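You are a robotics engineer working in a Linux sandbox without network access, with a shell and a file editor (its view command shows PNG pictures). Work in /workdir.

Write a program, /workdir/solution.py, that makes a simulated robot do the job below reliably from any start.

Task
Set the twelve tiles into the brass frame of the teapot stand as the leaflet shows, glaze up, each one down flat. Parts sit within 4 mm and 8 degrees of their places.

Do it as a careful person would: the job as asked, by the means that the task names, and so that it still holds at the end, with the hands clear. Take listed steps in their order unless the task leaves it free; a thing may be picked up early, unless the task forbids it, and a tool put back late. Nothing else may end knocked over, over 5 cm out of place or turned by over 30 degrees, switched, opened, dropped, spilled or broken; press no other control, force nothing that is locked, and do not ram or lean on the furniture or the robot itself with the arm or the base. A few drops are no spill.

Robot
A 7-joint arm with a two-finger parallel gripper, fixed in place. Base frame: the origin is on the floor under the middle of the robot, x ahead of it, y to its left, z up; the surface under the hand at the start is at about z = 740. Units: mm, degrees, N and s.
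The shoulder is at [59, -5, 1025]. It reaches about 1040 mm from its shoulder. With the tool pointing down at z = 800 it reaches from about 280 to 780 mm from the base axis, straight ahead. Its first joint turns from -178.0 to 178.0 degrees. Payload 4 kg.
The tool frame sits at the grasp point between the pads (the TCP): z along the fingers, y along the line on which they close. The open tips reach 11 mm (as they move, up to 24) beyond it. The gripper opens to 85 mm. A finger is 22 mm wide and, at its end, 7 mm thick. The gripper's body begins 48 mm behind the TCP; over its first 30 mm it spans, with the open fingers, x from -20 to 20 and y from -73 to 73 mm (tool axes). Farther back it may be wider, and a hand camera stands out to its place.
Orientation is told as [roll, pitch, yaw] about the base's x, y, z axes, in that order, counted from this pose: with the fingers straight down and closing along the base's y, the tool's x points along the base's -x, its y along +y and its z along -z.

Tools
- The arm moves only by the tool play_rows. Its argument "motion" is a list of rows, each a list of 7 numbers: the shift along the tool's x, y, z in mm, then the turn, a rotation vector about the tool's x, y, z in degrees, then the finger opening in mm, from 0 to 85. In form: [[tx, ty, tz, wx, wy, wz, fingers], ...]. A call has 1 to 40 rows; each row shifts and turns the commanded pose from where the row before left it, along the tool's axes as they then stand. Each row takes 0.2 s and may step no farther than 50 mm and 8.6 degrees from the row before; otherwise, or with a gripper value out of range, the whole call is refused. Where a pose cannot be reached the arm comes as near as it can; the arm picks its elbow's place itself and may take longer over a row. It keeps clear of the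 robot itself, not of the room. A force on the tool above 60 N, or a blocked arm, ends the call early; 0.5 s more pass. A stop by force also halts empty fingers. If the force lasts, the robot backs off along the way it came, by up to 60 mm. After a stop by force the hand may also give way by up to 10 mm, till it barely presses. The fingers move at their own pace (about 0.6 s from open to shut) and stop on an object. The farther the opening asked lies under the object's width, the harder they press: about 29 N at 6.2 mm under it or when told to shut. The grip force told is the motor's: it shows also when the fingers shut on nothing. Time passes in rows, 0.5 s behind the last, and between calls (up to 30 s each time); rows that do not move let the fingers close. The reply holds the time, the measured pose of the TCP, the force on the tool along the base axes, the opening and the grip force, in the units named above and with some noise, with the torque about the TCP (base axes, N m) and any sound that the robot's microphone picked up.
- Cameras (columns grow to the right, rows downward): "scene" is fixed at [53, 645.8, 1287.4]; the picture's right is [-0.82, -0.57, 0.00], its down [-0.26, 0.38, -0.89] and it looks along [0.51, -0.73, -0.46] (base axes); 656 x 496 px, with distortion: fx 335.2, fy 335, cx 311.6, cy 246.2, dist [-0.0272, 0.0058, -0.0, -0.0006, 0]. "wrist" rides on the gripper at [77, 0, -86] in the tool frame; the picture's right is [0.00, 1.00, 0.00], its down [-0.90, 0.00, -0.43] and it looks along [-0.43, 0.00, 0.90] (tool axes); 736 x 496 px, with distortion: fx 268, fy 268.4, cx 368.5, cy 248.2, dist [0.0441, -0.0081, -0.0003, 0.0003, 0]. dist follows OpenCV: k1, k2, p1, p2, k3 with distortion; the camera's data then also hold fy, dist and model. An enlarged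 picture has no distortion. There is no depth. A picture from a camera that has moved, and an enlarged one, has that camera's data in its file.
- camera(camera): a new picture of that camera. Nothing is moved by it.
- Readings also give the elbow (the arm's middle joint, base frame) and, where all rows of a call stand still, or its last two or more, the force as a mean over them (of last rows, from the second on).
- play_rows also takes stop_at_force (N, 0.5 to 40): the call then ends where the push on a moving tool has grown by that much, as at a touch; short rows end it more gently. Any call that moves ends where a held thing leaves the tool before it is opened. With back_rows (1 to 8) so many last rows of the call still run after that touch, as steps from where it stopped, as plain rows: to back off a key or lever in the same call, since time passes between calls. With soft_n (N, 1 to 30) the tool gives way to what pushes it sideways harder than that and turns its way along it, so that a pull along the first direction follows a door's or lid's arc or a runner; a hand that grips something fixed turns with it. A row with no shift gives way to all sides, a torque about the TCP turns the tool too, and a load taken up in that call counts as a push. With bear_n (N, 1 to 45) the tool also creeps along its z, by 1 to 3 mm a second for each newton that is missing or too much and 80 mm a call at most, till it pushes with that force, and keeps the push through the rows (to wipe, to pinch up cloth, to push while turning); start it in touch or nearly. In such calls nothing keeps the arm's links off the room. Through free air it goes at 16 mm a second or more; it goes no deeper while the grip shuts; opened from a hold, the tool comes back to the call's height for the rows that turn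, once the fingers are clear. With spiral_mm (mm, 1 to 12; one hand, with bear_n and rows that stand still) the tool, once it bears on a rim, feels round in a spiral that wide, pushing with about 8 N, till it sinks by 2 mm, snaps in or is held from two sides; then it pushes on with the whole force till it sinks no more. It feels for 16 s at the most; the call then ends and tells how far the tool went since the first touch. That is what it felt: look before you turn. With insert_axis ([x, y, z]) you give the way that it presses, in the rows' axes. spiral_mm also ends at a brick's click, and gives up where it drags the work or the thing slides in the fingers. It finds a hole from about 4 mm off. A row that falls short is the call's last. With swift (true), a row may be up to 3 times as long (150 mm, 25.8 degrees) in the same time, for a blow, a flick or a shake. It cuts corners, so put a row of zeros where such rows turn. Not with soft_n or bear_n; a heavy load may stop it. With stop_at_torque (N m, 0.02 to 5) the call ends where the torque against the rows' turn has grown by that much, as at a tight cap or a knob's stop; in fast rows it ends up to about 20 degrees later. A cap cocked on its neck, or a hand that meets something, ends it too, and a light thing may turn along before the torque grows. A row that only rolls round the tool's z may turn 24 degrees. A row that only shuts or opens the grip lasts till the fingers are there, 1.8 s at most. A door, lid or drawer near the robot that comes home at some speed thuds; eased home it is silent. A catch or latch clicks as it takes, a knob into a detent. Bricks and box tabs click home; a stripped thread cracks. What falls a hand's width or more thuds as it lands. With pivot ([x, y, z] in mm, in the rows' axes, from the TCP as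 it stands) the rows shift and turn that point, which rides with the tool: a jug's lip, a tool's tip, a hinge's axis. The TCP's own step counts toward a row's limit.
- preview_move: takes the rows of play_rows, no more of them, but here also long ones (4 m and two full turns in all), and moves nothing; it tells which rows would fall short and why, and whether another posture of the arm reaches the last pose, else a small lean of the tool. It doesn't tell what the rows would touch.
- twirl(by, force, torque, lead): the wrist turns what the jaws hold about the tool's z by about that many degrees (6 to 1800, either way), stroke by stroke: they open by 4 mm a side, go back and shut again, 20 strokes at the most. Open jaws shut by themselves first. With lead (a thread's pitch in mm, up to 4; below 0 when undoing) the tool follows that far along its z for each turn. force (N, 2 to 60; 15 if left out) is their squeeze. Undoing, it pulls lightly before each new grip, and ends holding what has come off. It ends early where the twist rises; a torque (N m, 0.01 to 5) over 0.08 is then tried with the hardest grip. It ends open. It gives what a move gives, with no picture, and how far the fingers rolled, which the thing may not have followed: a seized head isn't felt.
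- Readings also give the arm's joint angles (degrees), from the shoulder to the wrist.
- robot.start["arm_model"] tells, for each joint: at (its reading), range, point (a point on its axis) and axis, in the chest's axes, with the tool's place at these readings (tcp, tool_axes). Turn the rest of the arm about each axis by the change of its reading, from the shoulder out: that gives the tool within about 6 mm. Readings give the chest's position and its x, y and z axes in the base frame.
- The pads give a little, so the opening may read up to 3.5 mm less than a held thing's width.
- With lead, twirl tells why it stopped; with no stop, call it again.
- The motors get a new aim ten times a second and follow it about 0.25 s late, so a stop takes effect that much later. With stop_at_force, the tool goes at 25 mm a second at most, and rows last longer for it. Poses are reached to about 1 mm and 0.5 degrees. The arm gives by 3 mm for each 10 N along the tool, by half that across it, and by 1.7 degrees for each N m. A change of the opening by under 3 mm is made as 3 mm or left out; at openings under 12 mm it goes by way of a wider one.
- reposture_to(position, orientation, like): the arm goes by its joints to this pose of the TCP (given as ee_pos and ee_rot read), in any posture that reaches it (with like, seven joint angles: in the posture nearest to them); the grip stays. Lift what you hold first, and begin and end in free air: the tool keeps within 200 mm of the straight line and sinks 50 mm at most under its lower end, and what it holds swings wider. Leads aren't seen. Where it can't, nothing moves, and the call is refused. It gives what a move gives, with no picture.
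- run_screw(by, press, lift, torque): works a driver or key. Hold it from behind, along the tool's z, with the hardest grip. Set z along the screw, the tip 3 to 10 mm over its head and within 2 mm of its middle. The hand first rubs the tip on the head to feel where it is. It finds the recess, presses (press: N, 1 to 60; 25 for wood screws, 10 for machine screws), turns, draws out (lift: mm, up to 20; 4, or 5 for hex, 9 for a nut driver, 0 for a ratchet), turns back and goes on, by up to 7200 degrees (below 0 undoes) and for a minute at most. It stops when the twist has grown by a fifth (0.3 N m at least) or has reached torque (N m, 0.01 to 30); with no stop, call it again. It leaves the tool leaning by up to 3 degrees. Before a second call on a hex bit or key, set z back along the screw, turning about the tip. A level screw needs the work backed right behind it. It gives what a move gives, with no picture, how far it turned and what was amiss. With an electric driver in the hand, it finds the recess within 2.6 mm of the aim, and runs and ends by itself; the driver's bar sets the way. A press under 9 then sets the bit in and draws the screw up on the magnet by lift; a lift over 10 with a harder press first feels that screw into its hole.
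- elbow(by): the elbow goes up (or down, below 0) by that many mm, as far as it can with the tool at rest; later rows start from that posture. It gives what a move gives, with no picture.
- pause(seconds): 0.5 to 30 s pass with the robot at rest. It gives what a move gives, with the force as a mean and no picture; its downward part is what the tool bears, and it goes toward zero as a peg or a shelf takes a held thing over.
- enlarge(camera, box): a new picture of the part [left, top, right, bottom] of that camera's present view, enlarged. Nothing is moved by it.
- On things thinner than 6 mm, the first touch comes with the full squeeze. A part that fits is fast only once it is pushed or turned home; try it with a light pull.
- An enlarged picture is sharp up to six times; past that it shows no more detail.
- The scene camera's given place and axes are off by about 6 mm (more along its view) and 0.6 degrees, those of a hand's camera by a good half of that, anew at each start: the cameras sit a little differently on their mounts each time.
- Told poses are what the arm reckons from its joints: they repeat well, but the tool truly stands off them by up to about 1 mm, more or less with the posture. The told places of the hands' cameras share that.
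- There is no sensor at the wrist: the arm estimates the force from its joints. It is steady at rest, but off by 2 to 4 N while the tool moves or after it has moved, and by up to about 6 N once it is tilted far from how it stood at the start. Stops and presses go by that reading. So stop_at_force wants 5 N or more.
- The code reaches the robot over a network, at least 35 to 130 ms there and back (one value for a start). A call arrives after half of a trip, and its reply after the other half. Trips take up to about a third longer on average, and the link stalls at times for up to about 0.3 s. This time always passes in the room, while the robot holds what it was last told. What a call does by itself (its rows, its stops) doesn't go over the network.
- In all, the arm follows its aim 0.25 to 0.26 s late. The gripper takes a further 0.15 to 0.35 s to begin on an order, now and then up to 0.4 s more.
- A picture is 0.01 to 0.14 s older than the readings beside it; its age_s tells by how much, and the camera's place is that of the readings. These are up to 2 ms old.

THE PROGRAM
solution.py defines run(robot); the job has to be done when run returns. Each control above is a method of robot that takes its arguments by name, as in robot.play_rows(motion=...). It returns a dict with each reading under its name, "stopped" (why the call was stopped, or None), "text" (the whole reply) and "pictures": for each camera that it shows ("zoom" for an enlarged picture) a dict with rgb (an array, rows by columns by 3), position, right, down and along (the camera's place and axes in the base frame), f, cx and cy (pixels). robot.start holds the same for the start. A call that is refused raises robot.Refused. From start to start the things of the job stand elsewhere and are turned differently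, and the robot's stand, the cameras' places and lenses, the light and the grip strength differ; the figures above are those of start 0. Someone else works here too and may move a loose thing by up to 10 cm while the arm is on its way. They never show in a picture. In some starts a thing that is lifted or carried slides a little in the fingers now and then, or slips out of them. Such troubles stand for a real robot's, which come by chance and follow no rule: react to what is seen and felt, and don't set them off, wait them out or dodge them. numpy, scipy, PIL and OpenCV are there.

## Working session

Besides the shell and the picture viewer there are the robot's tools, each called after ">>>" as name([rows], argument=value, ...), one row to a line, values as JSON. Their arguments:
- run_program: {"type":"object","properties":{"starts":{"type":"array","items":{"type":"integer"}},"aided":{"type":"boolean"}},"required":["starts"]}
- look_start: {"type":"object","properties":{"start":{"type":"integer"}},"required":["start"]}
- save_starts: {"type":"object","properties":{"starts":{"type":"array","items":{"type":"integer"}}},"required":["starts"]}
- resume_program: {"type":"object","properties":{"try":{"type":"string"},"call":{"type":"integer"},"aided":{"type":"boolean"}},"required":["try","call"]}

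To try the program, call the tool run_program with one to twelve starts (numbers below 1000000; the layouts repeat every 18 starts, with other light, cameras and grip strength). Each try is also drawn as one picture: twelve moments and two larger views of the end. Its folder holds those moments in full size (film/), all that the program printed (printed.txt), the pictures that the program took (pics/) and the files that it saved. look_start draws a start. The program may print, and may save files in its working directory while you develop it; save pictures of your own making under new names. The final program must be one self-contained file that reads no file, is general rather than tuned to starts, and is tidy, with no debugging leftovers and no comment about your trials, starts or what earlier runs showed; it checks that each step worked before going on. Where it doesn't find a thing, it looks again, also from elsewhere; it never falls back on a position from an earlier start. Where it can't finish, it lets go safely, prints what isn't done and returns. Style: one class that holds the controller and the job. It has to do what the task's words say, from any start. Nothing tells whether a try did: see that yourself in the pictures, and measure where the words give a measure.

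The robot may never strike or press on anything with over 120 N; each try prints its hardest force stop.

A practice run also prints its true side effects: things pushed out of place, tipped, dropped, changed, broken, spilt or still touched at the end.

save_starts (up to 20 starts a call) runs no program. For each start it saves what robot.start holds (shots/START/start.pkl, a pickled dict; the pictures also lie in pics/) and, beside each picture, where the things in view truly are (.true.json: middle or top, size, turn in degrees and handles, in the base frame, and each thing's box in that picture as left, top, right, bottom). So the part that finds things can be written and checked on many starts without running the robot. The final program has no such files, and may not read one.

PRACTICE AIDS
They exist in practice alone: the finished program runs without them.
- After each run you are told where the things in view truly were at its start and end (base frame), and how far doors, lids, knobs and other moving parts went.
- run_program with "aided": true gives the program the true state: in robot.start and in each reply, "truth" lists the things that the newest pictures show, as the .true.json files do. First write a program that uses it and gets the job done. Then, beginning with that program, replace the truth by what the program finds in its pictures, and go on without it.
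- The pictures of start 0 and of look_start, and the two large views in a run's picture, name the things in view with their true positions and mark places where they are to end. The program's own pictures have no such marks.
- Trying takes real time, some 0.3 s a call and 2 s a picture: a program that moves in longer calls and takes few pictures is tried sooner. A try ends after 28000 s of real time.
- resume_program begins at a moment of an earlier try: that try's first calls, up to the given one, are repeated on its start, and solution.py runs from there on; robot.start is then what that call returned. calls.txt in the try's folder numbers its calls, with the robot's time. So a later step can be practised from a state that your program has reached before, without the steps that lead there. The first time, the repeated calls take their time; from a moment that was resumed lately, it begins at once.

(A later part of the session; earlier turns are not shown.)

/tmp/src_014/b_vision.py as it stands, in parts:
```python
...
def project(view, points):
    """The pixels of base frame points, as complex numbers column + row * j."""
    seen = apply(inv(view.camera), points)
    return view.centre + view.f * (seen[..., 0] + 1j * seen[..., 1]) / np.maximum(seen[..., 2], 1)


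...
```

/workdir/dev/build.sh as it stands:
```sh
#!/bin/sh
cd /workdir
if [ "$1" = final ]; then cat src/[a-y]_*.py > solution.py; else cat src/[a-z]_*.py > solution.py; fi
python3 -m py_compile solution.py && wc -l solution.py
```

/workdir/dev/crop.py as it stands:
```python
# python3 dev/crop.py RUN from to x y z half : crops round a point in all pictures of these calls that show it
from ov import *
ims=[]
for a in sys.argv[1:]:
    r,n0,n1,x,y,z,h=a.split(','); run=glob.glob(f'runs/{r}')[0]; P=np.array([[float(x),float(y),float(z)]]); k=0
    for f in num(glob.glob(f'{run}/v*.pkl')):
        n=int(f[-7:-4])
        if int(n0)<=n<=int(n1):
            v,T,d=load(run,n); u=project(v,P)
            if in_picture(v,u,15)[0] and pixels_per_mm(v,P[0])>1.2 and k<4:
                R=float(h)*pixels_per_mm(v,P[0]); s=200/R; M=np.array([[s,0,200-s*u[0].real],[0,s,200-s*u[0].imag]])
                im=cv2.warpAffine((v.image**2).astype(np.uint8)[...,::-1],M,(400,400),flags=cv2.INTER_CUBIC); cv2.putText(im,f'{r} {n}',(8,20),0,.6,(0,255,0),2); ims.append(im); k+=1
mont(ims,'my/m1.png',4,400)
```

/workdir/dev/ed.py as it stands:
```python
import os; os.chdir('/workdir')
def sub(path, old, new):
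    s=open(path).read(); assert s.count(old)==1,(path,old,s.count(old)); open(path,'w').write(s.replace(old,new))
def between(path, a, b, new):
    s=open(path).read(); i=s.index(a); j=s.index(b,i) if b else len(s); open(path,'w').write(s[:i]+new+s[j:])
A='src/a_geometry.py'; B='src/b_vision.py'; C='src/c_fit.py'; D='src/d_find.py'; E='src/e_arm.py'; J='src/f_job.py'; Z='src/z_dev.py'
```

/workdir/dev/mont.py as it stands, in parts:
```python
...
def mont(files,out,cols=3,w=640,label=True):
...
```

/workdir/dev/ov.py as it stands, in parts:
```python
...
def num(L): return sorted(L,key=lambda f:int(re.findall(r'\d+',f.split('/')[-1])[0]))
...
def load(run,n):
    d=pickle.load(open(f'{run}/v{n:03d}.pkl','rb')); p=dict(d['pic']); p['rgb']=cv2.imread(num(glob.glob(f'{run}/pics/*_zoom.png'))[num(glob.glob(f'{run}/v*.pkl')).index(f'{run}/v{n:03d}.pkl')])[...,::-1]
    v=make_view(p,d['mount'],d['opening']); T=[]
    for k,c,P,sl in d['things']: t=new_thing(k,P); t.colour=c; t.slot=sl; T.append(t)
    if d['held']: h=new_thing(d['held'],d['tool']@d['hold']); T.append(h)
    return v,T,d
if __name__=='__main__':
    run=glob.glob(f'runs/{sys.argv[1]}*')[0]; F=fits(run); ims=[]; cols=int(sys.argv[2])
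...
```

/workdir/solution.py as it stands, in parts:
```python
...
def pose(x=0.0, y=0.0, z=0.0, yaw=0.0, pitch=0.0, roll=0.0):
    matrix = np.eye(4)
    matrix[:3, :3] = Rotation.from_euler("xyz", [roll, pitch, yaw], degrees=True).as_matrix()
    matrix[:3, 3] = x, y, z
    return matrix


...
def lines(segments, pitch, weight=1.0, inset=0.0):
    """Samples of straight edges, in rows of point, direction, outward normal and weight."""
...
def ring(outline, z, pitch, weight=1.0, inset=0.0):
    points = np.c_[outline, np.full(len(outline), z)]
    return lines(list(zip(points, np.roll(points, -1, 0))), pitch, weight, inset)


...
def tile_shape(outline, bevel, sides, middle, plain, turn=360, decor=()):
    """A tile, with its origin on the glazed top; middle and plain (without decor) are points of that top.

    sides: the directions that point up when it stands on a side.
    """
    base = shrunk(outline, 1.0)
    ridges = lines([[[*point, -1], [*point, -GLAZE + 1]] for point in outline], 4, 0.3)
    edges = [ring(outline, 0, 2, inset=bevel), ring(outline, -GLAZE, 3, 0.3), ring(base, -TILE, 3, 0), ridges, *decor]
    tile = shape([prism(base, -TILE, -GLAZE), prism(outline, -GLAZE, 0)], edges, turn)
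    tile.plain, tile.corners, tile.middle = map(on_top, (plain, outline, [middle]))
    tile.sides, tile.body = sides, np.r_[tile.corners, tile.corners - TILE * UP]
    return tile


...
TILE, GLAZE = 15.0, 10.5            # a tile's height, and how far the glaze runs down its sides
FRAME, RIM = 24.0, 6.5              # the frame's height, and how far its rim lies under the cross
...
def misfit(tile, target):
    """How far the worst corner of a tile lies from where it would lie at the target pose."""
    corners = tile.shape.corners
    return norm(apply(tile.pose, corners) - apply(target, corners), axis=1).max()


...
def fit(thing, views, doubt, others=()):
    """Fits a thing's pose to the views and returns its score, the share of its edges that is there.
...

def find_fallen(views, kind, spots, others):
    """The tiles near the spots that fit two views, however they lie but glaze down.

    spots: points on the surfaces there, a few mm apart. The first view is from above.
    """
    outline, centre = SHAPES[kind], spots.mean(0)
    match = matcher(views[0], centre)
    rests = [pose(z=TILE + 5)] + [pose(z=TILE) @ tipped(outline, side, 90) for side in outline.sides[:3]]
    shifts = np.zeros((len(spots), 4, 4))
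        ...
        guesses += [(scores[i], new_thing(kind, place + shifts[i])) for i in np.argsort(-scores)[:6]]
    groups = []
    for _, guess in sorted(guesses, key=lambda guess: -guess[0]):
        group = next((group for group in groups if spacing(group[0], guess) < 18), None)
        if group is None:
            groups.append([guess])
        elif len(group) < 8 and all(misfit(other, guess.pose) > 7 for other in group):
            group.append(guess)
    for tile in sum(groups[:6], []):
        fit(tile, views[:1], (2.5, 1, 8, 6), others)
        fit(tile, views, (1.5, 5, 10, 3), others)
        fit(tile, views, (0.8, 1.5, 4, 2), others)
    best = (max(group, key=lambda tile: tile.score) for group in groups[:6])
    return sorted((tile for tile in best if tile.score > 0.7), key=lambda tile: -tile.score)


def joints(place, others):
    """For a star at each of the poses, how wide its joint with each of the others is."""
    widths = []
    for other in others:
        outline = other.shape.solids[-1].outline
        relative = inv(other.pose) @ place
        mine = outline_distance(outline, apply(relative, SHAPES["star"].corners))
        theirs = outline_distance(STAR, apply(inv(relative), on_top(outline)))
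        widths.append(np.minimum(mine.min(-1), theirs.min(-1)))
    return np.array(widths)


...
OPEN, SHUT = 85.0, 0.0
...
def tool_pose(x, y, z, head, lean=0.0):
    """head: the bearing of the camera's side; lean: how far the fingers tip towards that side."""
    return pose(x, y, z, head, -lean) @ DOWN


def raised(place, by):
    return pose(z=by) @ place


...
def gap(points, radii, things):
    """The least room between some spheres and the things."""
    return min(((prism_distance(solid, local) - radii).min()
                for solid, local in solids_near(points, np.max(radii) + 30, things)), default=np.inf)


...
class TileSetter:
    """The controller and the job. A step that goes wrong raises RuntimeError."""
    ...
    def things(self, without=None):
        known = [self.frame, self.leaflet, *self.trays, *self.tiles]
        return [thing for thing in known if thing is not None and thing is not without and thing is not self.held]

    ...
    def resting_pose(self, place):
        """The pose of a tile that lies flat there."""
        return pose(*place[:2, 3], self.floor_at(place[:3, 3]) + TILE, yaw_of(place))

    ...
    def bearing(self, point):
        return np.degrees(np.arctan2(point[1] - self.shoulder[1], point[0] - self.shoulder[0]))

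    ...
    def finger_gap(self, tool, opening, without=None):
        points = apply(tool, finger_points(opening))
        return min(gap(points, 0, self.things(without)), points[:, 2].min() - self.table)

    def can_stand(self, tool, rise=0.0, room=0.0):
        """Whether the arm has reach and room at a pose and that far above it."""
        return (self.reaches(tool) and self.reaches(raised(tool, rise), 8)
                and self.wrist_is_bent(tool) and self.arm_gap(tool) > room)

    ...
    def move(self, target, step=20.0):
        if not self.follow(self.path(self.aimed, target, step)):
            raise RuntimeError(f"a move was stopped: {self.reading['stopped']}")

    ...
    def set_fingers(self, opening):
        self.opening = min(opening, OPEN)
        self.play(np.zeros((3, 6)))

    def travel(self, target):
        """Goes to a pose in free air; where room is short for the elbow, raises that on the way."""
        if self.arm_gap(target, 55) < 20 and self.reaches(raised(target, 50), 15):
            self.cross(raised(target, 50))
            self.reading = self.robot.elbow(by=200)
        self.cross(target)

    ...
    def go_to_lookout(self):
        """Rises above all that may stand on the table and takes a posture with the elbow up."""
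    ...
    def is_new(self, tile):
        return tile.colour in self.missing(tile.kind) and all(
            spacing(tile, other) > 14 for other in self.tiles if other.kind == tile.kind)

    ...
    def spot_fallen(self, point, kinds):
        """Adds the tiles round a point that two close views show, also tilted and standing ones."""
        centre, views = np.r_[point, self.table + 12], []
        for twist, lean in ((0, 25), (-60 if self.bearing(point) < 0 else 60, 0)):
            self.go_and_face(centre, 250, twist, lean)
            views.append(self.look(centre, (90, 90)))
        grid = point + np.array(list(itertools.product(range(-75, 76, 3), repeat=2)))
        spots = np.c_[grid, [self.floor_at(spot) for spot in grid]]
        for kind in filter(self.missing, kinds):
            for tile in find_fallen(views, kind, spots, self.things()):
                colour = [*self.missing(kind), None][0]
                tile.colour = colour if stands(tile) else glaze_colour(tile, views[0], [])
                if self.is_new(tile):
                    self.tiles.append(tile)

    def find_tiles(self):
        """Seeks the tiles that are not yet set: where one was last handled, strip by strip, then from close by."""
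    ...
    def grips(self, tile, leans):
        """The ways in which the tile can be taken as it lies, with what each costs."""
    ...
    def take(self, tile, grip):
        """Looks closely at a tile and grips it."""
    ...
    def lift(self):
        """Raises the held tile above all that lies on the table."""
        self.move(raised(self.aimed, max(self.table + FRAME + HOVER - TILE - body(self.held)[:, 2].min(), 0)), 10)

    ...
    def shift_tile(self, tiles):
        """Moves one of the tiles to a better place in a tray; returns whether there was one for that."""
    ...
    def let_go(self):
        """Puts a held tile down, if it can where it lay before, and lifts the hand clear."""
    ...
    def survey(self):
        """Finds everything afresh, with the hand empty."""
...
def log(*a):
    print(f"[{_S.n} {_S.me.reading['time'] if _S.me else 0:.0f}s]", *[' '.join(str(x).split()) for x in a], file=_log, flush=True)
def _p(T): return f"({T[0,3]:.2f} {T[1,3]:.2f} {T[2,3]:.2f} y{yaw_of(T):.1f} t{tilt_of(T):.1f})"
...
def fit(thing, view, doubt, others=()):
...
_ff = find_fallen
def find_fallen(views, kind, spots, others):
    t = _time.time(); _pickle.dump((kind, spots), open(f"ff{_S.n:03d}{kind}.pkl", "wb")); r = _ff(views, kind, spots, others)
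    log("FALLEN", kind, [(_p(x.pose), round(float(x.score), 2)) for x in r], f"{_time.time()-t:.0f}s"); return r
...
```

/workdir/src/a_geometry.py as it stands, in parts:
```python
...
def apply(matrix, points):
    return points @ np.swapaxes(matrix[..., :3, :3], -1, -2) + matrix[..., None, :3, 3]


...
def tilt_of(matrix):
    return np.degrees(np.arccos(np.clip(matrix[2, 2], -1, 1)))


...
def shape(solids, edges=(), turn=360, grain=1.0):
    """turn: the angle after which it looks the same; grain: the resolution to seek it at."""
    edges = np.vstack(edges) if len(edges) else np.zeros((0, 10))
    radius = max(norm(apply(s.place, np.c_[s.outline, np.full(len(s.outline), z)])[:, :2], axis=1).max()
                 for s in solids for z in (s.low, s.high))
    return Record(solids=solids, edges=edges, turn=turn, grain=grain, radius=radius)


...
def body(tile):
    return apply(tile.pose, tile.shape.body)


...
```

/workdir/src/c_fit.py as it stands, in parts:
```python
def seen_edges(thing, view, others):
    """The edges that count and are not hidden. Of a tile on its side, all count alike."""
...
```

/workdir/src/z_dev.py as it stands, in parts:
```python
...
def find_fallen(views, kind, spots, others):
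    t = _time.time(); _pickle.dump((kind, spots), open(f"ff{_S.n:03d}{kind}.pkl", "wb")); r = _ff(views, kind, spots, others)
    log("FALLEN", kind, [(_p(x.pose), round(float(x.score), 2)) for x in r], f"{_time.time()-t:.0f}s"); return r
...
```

```bash
cd /workdir && cat > dev/ff.py <<'E'
# offline: python3 dev/ff.py RUN:n ... reruns find_fallen on the two views that end at call n, draws the finds
from ov import *
from multiprocessing import Pool
def one(a):
    r,n=a.split(':'); run=glob.glob(f'runs/{r}')[0]; n=int(n); ns=[int(f[-7:-4]) for f in num(glob.glob(f'{run}/v*.pkl'))]
    v0,T,d=load(run,ns[ns.index(n)-1]); v1,_,_=load(run,n); ims=[]; o=[]; th=[]
    for f in glob.glob(f'{run}/ff{n:03d}*.pkl'):
        kind,spots=pickle.load(open(f,'rb')); t0=time.time(); R=find_fallen([v0,v1],kind,spots,T); th+=R
        o.append(f"{a} {kind} {time.time()-t0:.0f}s "+' '.join(f"({body(t).mean(0).round()} low{body(t)[:,2].min():.1f} t{tilt_of(t.pose):.0f} {t.colour} {t.score:.2f})" for t in R))
    for v in (v0,v1):
        im=(v.image**2).astype(np.uint8)[...,::-1].copy()
        for t in th:
            for p in project(v,apply(t.pose,seen_edges(t,v,T)[:,:3])): cv2.circle(im,(int(p.real*8),int(p.imag*8)),8,(255,0,255),-1,cv2.LINE_AA,3)
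        cv2.putText(im,a,(8,20),0,.6,(0,255,0),2); ims.append(im)
    return o,ims
if __name__=='__main__':
    R=Pool(2).map(one,sys.argv[1:])
    for o,_ in R: print('\n'.join(o))
    mont(sum((i for _,i in R),[]),'my/m1.png',4,490)
E
export OMP_NUM_THREADS=1 OPENBLAS_NUM_THREADS=1; python3 dev/crop.py 014_start14,96,131,771,-89,750,35; cp my/m1.png my/m2.png; python3 dev/ff.py 015_start14:112 015_start14:160; python3 -c "
import cv2,numpy as np
a=cv2.imread('my/m1.png'); b=cv2.imread('my/m2.png'); w=max(a.shape[1],b.shape[1]); p=lambda x: np.pad(x,((0,0),(0,w-x.shape[1]),(0,0))); cv2.imwrite('my/m1.png',np.vstack([p(a),p(b)]))"
```

```text
015_start14:112 corner 18s ([559. 133. 740.] low726.7 t83 None 0.95) ([561.  67. 756.] low748.8 t1 None 0.94) ([619.  32. 740.] low731.9 t93 None 0.76) ([609.  35. 746.] low730.6 t84 None 0.71) ([573.  45. 742.] low733.6 t84 None 0.71)
015_start14:160 corner 18s ([561.  67. 756.] low748.3 t1 None 0.94) ([563. 146. 744.] low728.8 t83 None 0.91) ([557. 122. 742.] low735.7 t83 None 0.89) ([611.  34. 742.] low735.2 t84 None 0.74) ([648.  26. 750.] low734.5 t93 None 0.73)
```

View /workdir/my/m1.png

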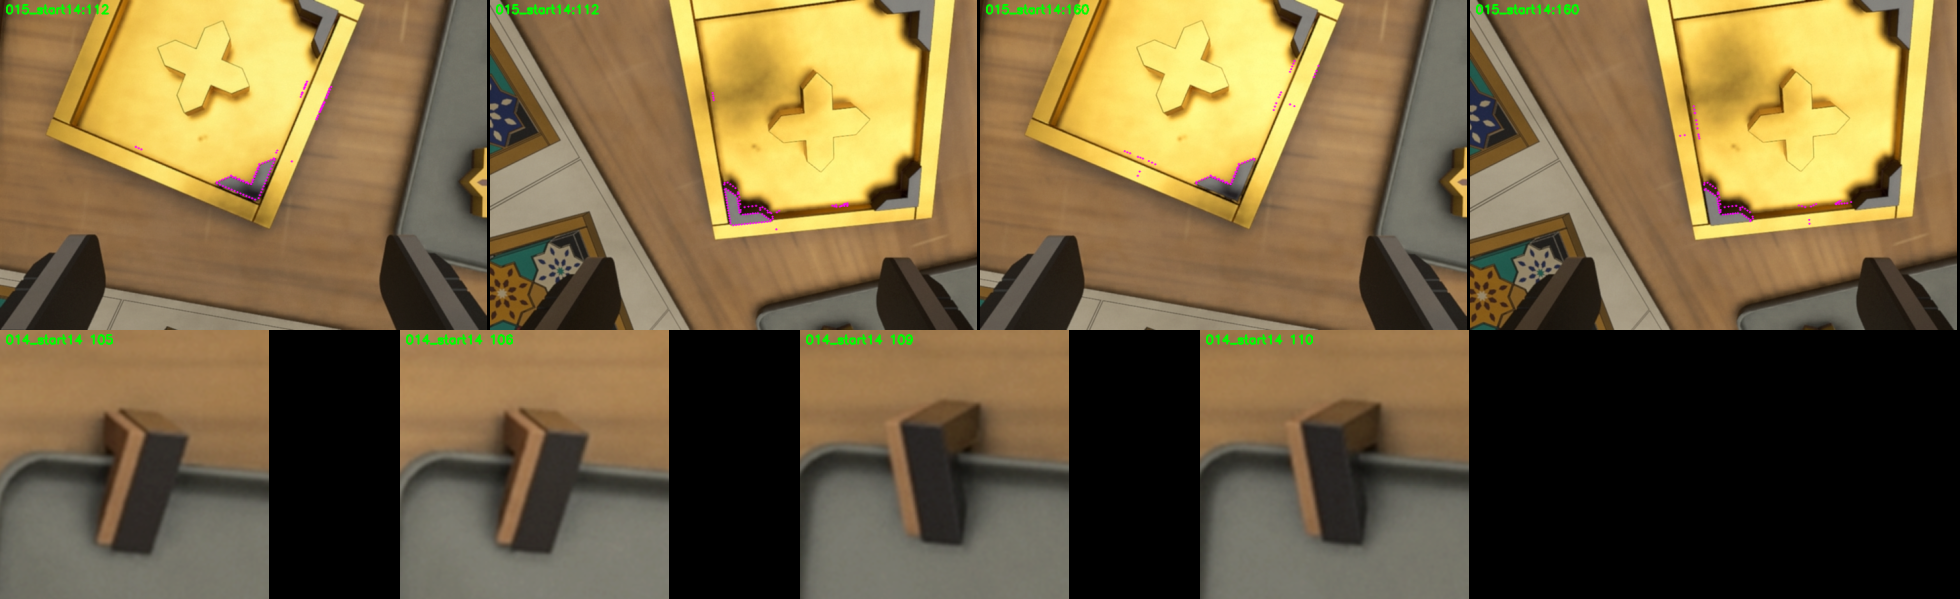

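```bash
cd /workdir && cat > /tmp/e6.py <<'E'
from ed import *
between(A, "    ridges = lines(", "    tile = shape(", '''    ridges = [[[*point, -1], [*point, -GLAZE + 1]] for point in outline]
    edges = [ring(outline, 0, 2, inset=bevel), ring(outline, -GLAZE, 3, 0.3), lines(ridges, 4, 0.3), *decor,
             ring(base, -TILE, 3, 0), lines(ridges, 1, 0)]
''')
between(D, "    for tile in sum(groups[:6], []):", "def joints(", '''    for tile in sum(groups[:6], []):
        if fit(tile, views[:1], (2.5, 1, 8, 6)) > 0.45:
            fit(tile, views, (1.5, 5, 10, 3))
            fit(tile, views, (0.8, 1.5, 4, 2))
    best = (max(group, key=lambda tile: tile.score) for group in groups[:6])
    return sorted((tile for tile in best if tile.score > 0.5), key=lambda tile: -tile.score)


''')
sub(D, "def find_fallen(views, kind, spots, others):", "def find_fallen(views, kind, spots):")
sub(J, "find_fallen(views, kind, spots, self.things()):", "find_fallen(views, kind, spots):")
sub(J, '''                if self.is_new(tile):
                    self.tiles.append(tile)

    def find_tiles''', '''                room = min(gap(body(tile), 0, self.things()), body(tile)[:, 2].min() - self.table)
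                if tile.score > 0.7 and abs(room) < 2.5 and self.is_new(tile):
                    self.tiles.append(tile)

    def find_tiles''')
sub(Z, "def find_fallen(views, kind, spots, others):", "def find_fallen(views, kind, spots):")
sub(Z, "_ff(views, kind, spots, others)", "_ff(views, kind, spots)")
E
PYTHONPATH=dev python3 /tmp/e6.py; sed -i 's/find_fallen(\[v0,v1\],kind,spots,T)/find_fallen([v0,v1],kind,spots)/' dev/ff.py
cat > dev/x_drop.py <<'E'

def _exp(self):
    self.survey()
    rng = np.random.default_rng(int(self.table * 1000))
    for k in range(9):
        try:
            kind = ["corner", "edge", "corner", "star", "corner", "edge"][k % 6]
            opts = [(t, g) for t in self.tiles if t.kind == kind and tilt_of(t.pose) < 3 for g in self.grips(t, (-10, 0)) if g.cost < 30]
            if not opts: continue
            tile, g = opts[rng.integers(len(opts))]
            self.take(tile, g); self.lift()
            for _ in range(3000):
                x, y = rng.uniform(560, 750), rng.uniform(-250, 450)
                tool = tool_pose(x, y, 800, self.bearing((x, y)) + rng.uniform(-100, 100), rng.choice([0, 0, 35, 50]) if kind != "star" else 0) @ pose(roll=rng.uniform(-12, 12))
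                tool = raised(tool, self.table + FRAME + 8 - apply(tool @ self.hold, tile.shape.body)[:, 2].min())
                if self.can_stand(tool, 40, 3) and self.finger_gap(tool, 85, tile) > 2: break
            self.travel(tool); P = tile.pose; self.held = None; self.set_fingers(g.width + 25); self.opening = OPEN; self.move(raised(self.aimed, 50))
            log("EXP drop", kind, _p(P))
            self.tiles = [t for t in self.tiles if t is not tile]; n = len(self.tiles)
            self.spot_fallen(self.handled.point, [kind])
            if len(self.tiles) == n: log("EXP not found"); continue
            tile = self.tiles[-1]; log("EXP found", _p(tile.pose), f"low {body(tile)[:, 2].min():.1f} score {tile.score:.2f}")
            if misfit(tile, self.resting_pose(tile.pose)) > 3:
                def refind():
                    self.tiles = [t for t in self.tiles if t is not tile]; self.spot_fallen(self.handled.point, [kind]); log("EXP after tipping", _p(self.tiles[-1].pose), self.tiles[-1].score)
                self.find_tiles = refind
                log("EXP shifted", self.shift_tile([tile]))
        except RuntimeError as e:
            log("EXP FAIL", e); self.let_go(); self.tiles = [t for t in self.tiles if t is not tile]; self.go_to_lookout()
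TileSetter.run = _exp
E
dev/build.sh; cat dev/x_drop.py >> solution.py; export OMP_NUM_THREADS=1 OPENBLAS_NUM_THREADS=1; python3 dev/ff.py 015_start14:112 015_start14:160
```

```text
1508 solution.py
015_start14:112 corner 19s ([561.  67. 756.] low748.8 t1 None 0.90) ([543.  79. 755.] low745.2 t99 None 0.63) ([553. 108. 745.] low735.7 t82 None 0.58) ([562. 141. 747.] low740.0 t82 None 0.57) ([541.  64. 745.] low731.1 t83 None 0.51)
015_start14:160 corner 21s ([561.  67. 756.] low748.3 t1 None 0.92) ([542.  79. 752.] low740.1 t98 None 0.59) ([554. 110. 743.] low731.4 t83 None 0.58) ([558. 127. 747.] low741.2 t82 None 0.56)
```

>>> run_program(starts=[1,12,14,17], aided=true)

```text
start 1: the program ran to its end; ended at 453 s after 183 calls; force stops 0; side effects: none; picture: runs/016_start1/film.png
truly, at the start (base frame, mm): brass tile frame middle [646.0, 102.0, 752.0], turned 92.0 degrees; black corner tile middle [709.0, -234.0, 751.0], turned -124.0 degrees; teal edge tile middle [646.0, -184.0, 751.0], turned 77.0 degrees; blue star tile middle [567.0, -185.0, 751.0], turned 81.0 degrees; black corner tile middle [730.0, 305.0, 751.0], turned 87.0 degrees; teal edge tile middle [663.0, 305.0, 751.0], turned 78.0 degrees; white star tile middle [584.0, 302.0, 751.0], turned 80.0 degrees; black corner tile middle [713.0, -82.0, 751.0], turned 96.0 degrees; teal edge tile middle [649.0, -84.0, 751.0], turned 97.0 degrees; yellow star tile middle [570.0, -79.0, 751.0], turned 100.0 degrees; black corner tile middle [735.0, 406.0, 751.0], turned -179.0 degrees; teal edge tile middle [663.0, 407.0, 751.0], turned 91.0 degrees; red star tile middle [584.0, 408.0, 751.0], turned 82.0 degrees; tile leaflet middle [385.0, 121.0, 873.0], turned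 89.0 degrees; grey tile tray middle [634.0, -134.0, 745.0], turned 88.0 degrees
truly, at the end (base frame, mm): brass tile frame middle [646.0, 102.0, 752.0], turned 92.0 degrees; black corner tile middle [709.0, -101.0, 751.0], turned 167.0 degrees; teal edge tile middle [694.0, -139.0, 751.0], turned 94.0 degrees; blue star tile middle [567.0, -185.0, 751.0], turned 81.0 degrees; black corner tile middle [730.0, 305.0, 751.0], turned 87.0 degrees; teal edge tile middle [664.0, 304.0, 751.0], turned 80.0 degrees; white star tile middle [584.0, 302.0, 751.0], turned 80.0 degrees; black corner tile middle [690.0, -113.0, 758.0], turned -105.0 degrees; teal edge tile middle [633.0, 358.0, 751.0], turned -180.0 degrees; yellow star tile middle [564.0, -112.0, 751.0], turned 127.0 degrees; black corner tile middle [735.0, 406.0, 751.0], turned -179.0 degrees; teal edge tile middle [663.0, 407.0, 751.0], turned 91.0 degrees; red star tile middle [584.0, 408.0, 751.0], turned 82.0 degrees; brown tile tray middle [650.0, 355.0, 745.0], turned 90.0 degrees; tile leaflet middle [385.0, 121.0, 873.0], turned 89.0 degrees
calls 183 robot 453s real 648s

start 12: the program ran to its end; ended at 524 s after 202 calls; force stops 0; side effects: none; picture: runs/016_start12/film.png
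truly, at the start (base frame, mm): brass tile frame middle [606.0, 109.0, 752.0], turned 164.0 degrees; black corner tile middle [732.0, -230.0, 751.0], turned 133.0 degrees; teal edge tile middle [661.0, -199.0, 751.0], turned 82.0 degrees; blue star tile middle [582.0, -206.0, 751.0], turned 85.0 degrees; black corner tile middle [720.0, 303.0, 751.0], turned 91.0 degrees; teal edge tile middle [653.0, 299.0, 751.0], turned 81.0 degrees; white star tile middle [574.0, 291.0, 751.0], turned 84.0 degrees; black corner tile middle [720.0, -92.0, 751.0], turned 100.0 degrees; teal edge tile middle [656.0, -99.0, 751.0], turned 101.0 degrees; yellow star tile middle [577.0, -100.0, 751.0], turned 104.0 degrees; black corner tile middle [732.0, 438.0, 751.0], turned 174.0 degrees; teal edge tile middle [647.0, 401.0, 751.0], turned 94.0 degrees; red star tile middle [568.0, 397.0, 751.0], turned 85.0 degrees; tile leaflet middle [378.0, 122.0, 873.0], turned 92.0 degrees; grey tile tray middle [646.0, -150.0, 745.0], turned 93.0 degrees; brown tile tray middle [637.0, 348.0, 745.0], turned 93.0 degrees
truly, at the end (base frame, mm): brass tile frame middle [606.0, 109.0, 752.0], turned 164.0 degrees; black corner tile middle [614.0, -179.0, 751.0], turned -139.0 degrees; teal edge tile middle [726.0, 293.0, 751.0], turned 102.0 degrees; blue star tile middle [582.0, -206.0, 751.0], turned 85.0 degrees; black corner tile middle [634.0, -154.0, 751.0], turned -172.0 degrees; teal edge tile middle [654.0, 298.0, 751.0], turned 77.0 degrees; white star tile middle [708.0, -148.0, 759.0], turned 15.0 degrees; black corner tile middle [667.0, -157.0, 751.0], turned 110.0 degrees; teal edge tile middle [665.0, 341.0, 751.0], turned 47.0 degrees; yellow star tile middle [577.0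, -100.0, 751.0], turned 104.0 degrees; black corner tile middle [732.0, 438.0, 751.0], turned 174.0 degrees; teal edge tile middle [626.0, 210.0, 755.0], turned 154.0 degrees; red star tile middle [568.0, 397.0, 751.0], turned 85.0 degrees; grey tile tray middle [646.0, -150.0, 745.0], turned 93.0 degrees; tile leaflet middle [378.0, 122.0, 873.0], turned 92.0 degrees
calls 202 robot 524s real 663s

start 14: the program ran to its end; ended at 342 s after 144 calls; force stops 0; side effects: none; picture: runs/016_start14/film.png
truly, at the start (base frame, mm): brass tile frame middle [623.0, 104.0, 752.0], turned 75.0 degrees; black corner tile middle [831.0, -154.0, 747.0], turned -144.0 degrees; teal edge tile middle [650.0, -205.0, 751.0], turned 74.0 degrees; blue star tile middle [571.0, -201.0, 751.0], turned 77.0 degrees; black corner tile middle [730.0, 305.0, 751.0], turned 87.0 degrees; teal edge tile middle [663.0, 305.0, 751.0], turned 78.0 degrees; white star tile middle [584.0, 302.0, 751.0], turned 80.0 degrees; black corner tile middle [723.0, -108.0, 751.0], turned 92.0 degrees; teal edge tile middle [659.0, -105.0, 751.0], turned 93.0 degrees; yellow star tile middle [581.0, -96.0, 751.0], turned 96.0 degrees; black corner tile middle [803.0, 374.0, 747.0], turned -3.0 degrees; teal edge tile middle [663.0, 407.0, 751.0], turned 91.0 degrees; red star tile middle [584.0, 408.0, 751.0], turned 82.0 degrees; grey tile tray middle [642.0, -154.0, 745.0], turned 85.0 degrees
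truly, at the end (base frame, mm): brass tile frame middle [623.0, 104.0, 752.0], turned 75.0 degrees; black corner tile middle [831.0, -154.0, 747.0], turned -144.0 degrees; teal edge tile middle [691.0, 289.0, 759.0], turned -63.0 degrees; blue star tile middle [571.0, -201.0, 751.0], turned 77.0 degrees; black corner tile middle [735.0, 307.0, 751.0], turned 87.0 degrees; teal edge tile middle [655.0, 365.0, 751.0], turned -111.0 degrees; white star tile middle [584.0, 302.0, 751.0], turned 80.0 degrees; black corner tile middle [708.0, 24.0, 747.0], turned 16.0 degrees; teal edge tile middle [659.0, -105.0, 751.0], turned 93.0 degrees; yellow star tile middle [581.0, -96.0, 751.0], turned 96.0 degrees; black corner tile middle [803.0, 374.0, 747.0], turned -3.0 degrees; teal edge tile middle [663.0, 407.0, 751.0], turned 91.0 degrees; red star tile middle [611.0, -150.0, 751.0], turned 50.0 degrees; brown tile tray middle [650.0, 355.0, 745.0], turned 90.0 degrees; tile leaflet middle [378.0, 72.0, 873.0], turned 88.0 degrees
calls 144 robot 342s real 451s

start 17: the program ran to its end; ended at 590 s after 233 calls; force stops 0; side effects: none; picture: runs/016_start17/film.png
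truly, at the start (base frame, mm): brass tile frame middle [645.0, 9.0, 752.0], turned -84.0 degrees; black corner tile middle [532.0, 356.0, 751.0], turned 72.0 degrees; teal edge tile middle [597.0, 307.0, 751.0], turned -103.0 degrees; blue star tile middle [676.0, 308.0, 751.0], turned -99.0 degrees; black corner tile middle [531.0, -203.0, 751.0], turned -90.0 degrees; teal edge tile middle [597.0, -199.0, 751.0], turned -100.0 degrees; white star tile middle [676.0, -193.0, 751.0], turned -97.0 degrees; black corner tile middle [530.0, 205.0, 751.0], turned -84.0 degrees; teal edge tile middle [594.0, 207.0, 751.0], turned -83.0 degrees; yellow star tile middle [673.0, 202.0, 751.0], turned -80.0 degrees; black corner tile middle [436.0, -393.0, 747.0], turned 121.0 degrees; teal edge tile middle [602.0, -302.0, 751.0], turned -86.0 degrees; red star tile middle [681.0, -299.0, 751.0], turned -95.0 degrees; brown tile tray middle [612.0, -248.0, 745.0], turned -88.0 degrees; tile leaflet middle [870.0, -2.0, 873.0], turned -87.0 degrees; grey tile tray middle [608.0, 257.0, 745.0], turned -91.0 degrees
truly, at the end (base frame, mm): brass tile frame middle [645.0, 9.0, 752.0], turned -84.0 degrees; black corner tile middle [701.0, 36.0, 756.0], turned -52.0 degrees; teal edge tile middle [598.0, 306.0, 751.0], turned -100.0 degrees; blue star tile middle [676.0, 308.0, 751.0], turned -99.0 degrees; black corner tile middle [753.0, 216.0, 754.0], turned -172.0 degrees; teal edge tile middle [597.0, -199.0, 751.0], turned -100.0 degrees; white star tile middle [676.0, -193.0, 751.0], turned -97.0 degrees; black corner tile middle [674.0, 56.0, 756.0], turned 112.0 degrees; teal edge tile middle [643.0, -246.0, 751.0], turned 92.0 degrees; yellow star tile middle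 [673.0, 202.0, 751.0], turned -80.0 degrees; black corner tile middle [601.0, 204.0, 751.0], turned 97.0 degrees; teal edge tile middle [632.0, 207.0, 756.0], turned -106.0 degrees; red star tile middle [638.0, 256.0, 751.0], turned -177.0 degrees
calls 233 robot 590s real 812s
```

```bash
cd /workdir && for r in runs/016*; do echo == $r; grep -h "EXP\|FALLEN\|Trace" $r/log.txt | sed 's/\.[0-9][0-9] / /g; s/ [0-9]*s\]/]/' | awk '/FALLEN/{f=substr($0,index($0,"[(")+1,78); next} /EXP drop/{printf "\n%s %s %s:", $1,$4,$NF; next} /not found/{printf " NOTFOUND%s %s", $1, f; next} {$2=""; printf " |%s", $0}' | cut -c1-250; echo; done
```

```text
== runs/016_start1

[53] corner t60.6): |[57]  found (744 -73 759 y-113.4 t89.5) low 744.2 score 0.82 |[61]  FAIL the black corner is not where it was
[77] edge t11.1): |[81]  found (732 199 755 y5.3 t89.3) low 739.8 score 0.79 |[99]  after tipping (695 -138 760 y89.5 t0.7) 0.9598796204340458 |[99]  shifted True
[110] corner t45.2): |[114]  found (704 -226 759 y64.4 t1.0) low 744.7 score 0.96
[123] star t0.3): |[127]  found (564 -112 758 y37.3 t0.2) low 743.8 score 0.97
[136] corner t5.8): NOTFOUND[140] ('(693 -123 759 y93.5 t3.7)', 0.72), ('(647 -68 759 y96.8 t1.1)', 0.71), ('(64
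[151] edge t4.8): |[155]  found (597 257 762 y-49.8 t20.6) low 744.6 score 0.91 |[170]  shifted True
[179] edge t7.7): NOTFOUND[183] ('(664 303 760 y80.2 t1.4)', 0.9), ('(633 356 759 y0.2 t7.5)', 0.79), ('(639 2

== runs/016_start12

[51] corner t11.5): |[55]  found (646 114 763 y13.6 t88.8) low 748.7 score 0.87 |[71]  after tipping (624 338 757 y-136.0 t0.9) 0.9360941503647784 |[71]  shifted True
[80] edge t45.1): |[84]  found (726 291 757 y101.4 t1.8) low 742.2 score 0.86 |[86]  FAIL the black corner is not where it was
[100] star t3.4): |[104]  found (693 -13 761 y-68.6 t14.5) low 739.8 score 0.87 |[119]  shifted True
[132] corner t50.6): |[136]  found (641 -67 758 y120.3 t91.2) low 744.6 score 0.80 |[152]  after tipping (629 -154 759 y179.8 t6.3) 0.8399996078208163 |[152]  shifted True
[161] edge t45.1): |[165]  found (664 339 759 y46.6 t1.5) low 743.7 score 0.94 |[167]  FAIL the black corner is not where it was
[181] edge t35.2): NOTFOUND[185] ('(590 178 741 y164.1 t90.8)', 0.72), ('(684 116 759 y-116.9 t68.4)', 0.69), (
[198] corner t45.0): |[202]  found (667 -158 758 y109.3 t1.9) low 743.1 score 0.83

== runs/016_start14

[48] corner t5.9): |[52]  found (644 97 764 y118.0 t1.6) low 748.8 score 0.94
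[63] edge t35.6): NOTFOUND[67] ('(655 305 759 y85.5 t0.2)', 0.95), ('(684 284 758 y-63.3 t89.9)', 0.81), ('(7
[80] corner t35.0): |[84]  found (707 23 755 y15.5 t7.5) low 738.4 score 0.79
[97] star t8.2): |[101]  found (638 -52 763 y-71.9 t12.4) low 742.4 score 0.83 |[114]  shifted True
[125] edge t7.3): |[129]  found (696 -197 757 y168.9 t1.8) low 742.4 score 0.89
[140] edge t34.6): |[144]  found (654 364 759 y-110.8 t1.4) low 743.7 score 0.91

== runs/016_start17

[71] corner t10.9): |[75]  found (674 55 764 y110.8 t1.3) low 749.1 score 0.96
[84] edge t35.7): |[88]  found (543 294 758 y-75.6 t89.6) low 743.7 score 0.81 |[104]  after tipping (544 255 758 y108.2 t1.5) 0.9268949628490751 |[104]  shifted True
[113] corner t10.4): |[117]  found (751 222 754 y-170.9 t90.1) low 739.9 score 0.78 |[117]  shifted False
[126] star t1.0): |[130]  found (660 255 766 y-124.6 t17.9) low 743.7 score 0.89 |[143]  shifted True
[152] corner t10.7): NOTFOUND[156] ('(673 56 764 y112.7 t1.4)', 0.86), ('(700 35 763 y-52.2 t0.9)', 0.85), ('(704
[165] edge t9.4): |[169]  found (669 -108 757 y-71.8 t23.4) low 739.6 score 0.88 |[182]  shifted True
[191] corner t35.6): |[195]  found (683 168 757 y147.8 t90.7) low 743.4 score 0.82 |[211]  after tipping (606 199 759 y96.3 t4.2) 0.841686269375269 |[211]  shifted True
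[220] edge t35.8): NOTFOUND[224] ('(638 208 753 y-105.7 t117.5)', 0.68), ('(653 133 754 y178.5 t32.0)', 0.62),  |[228]  FAIL the fingers touched something at the black corner
```

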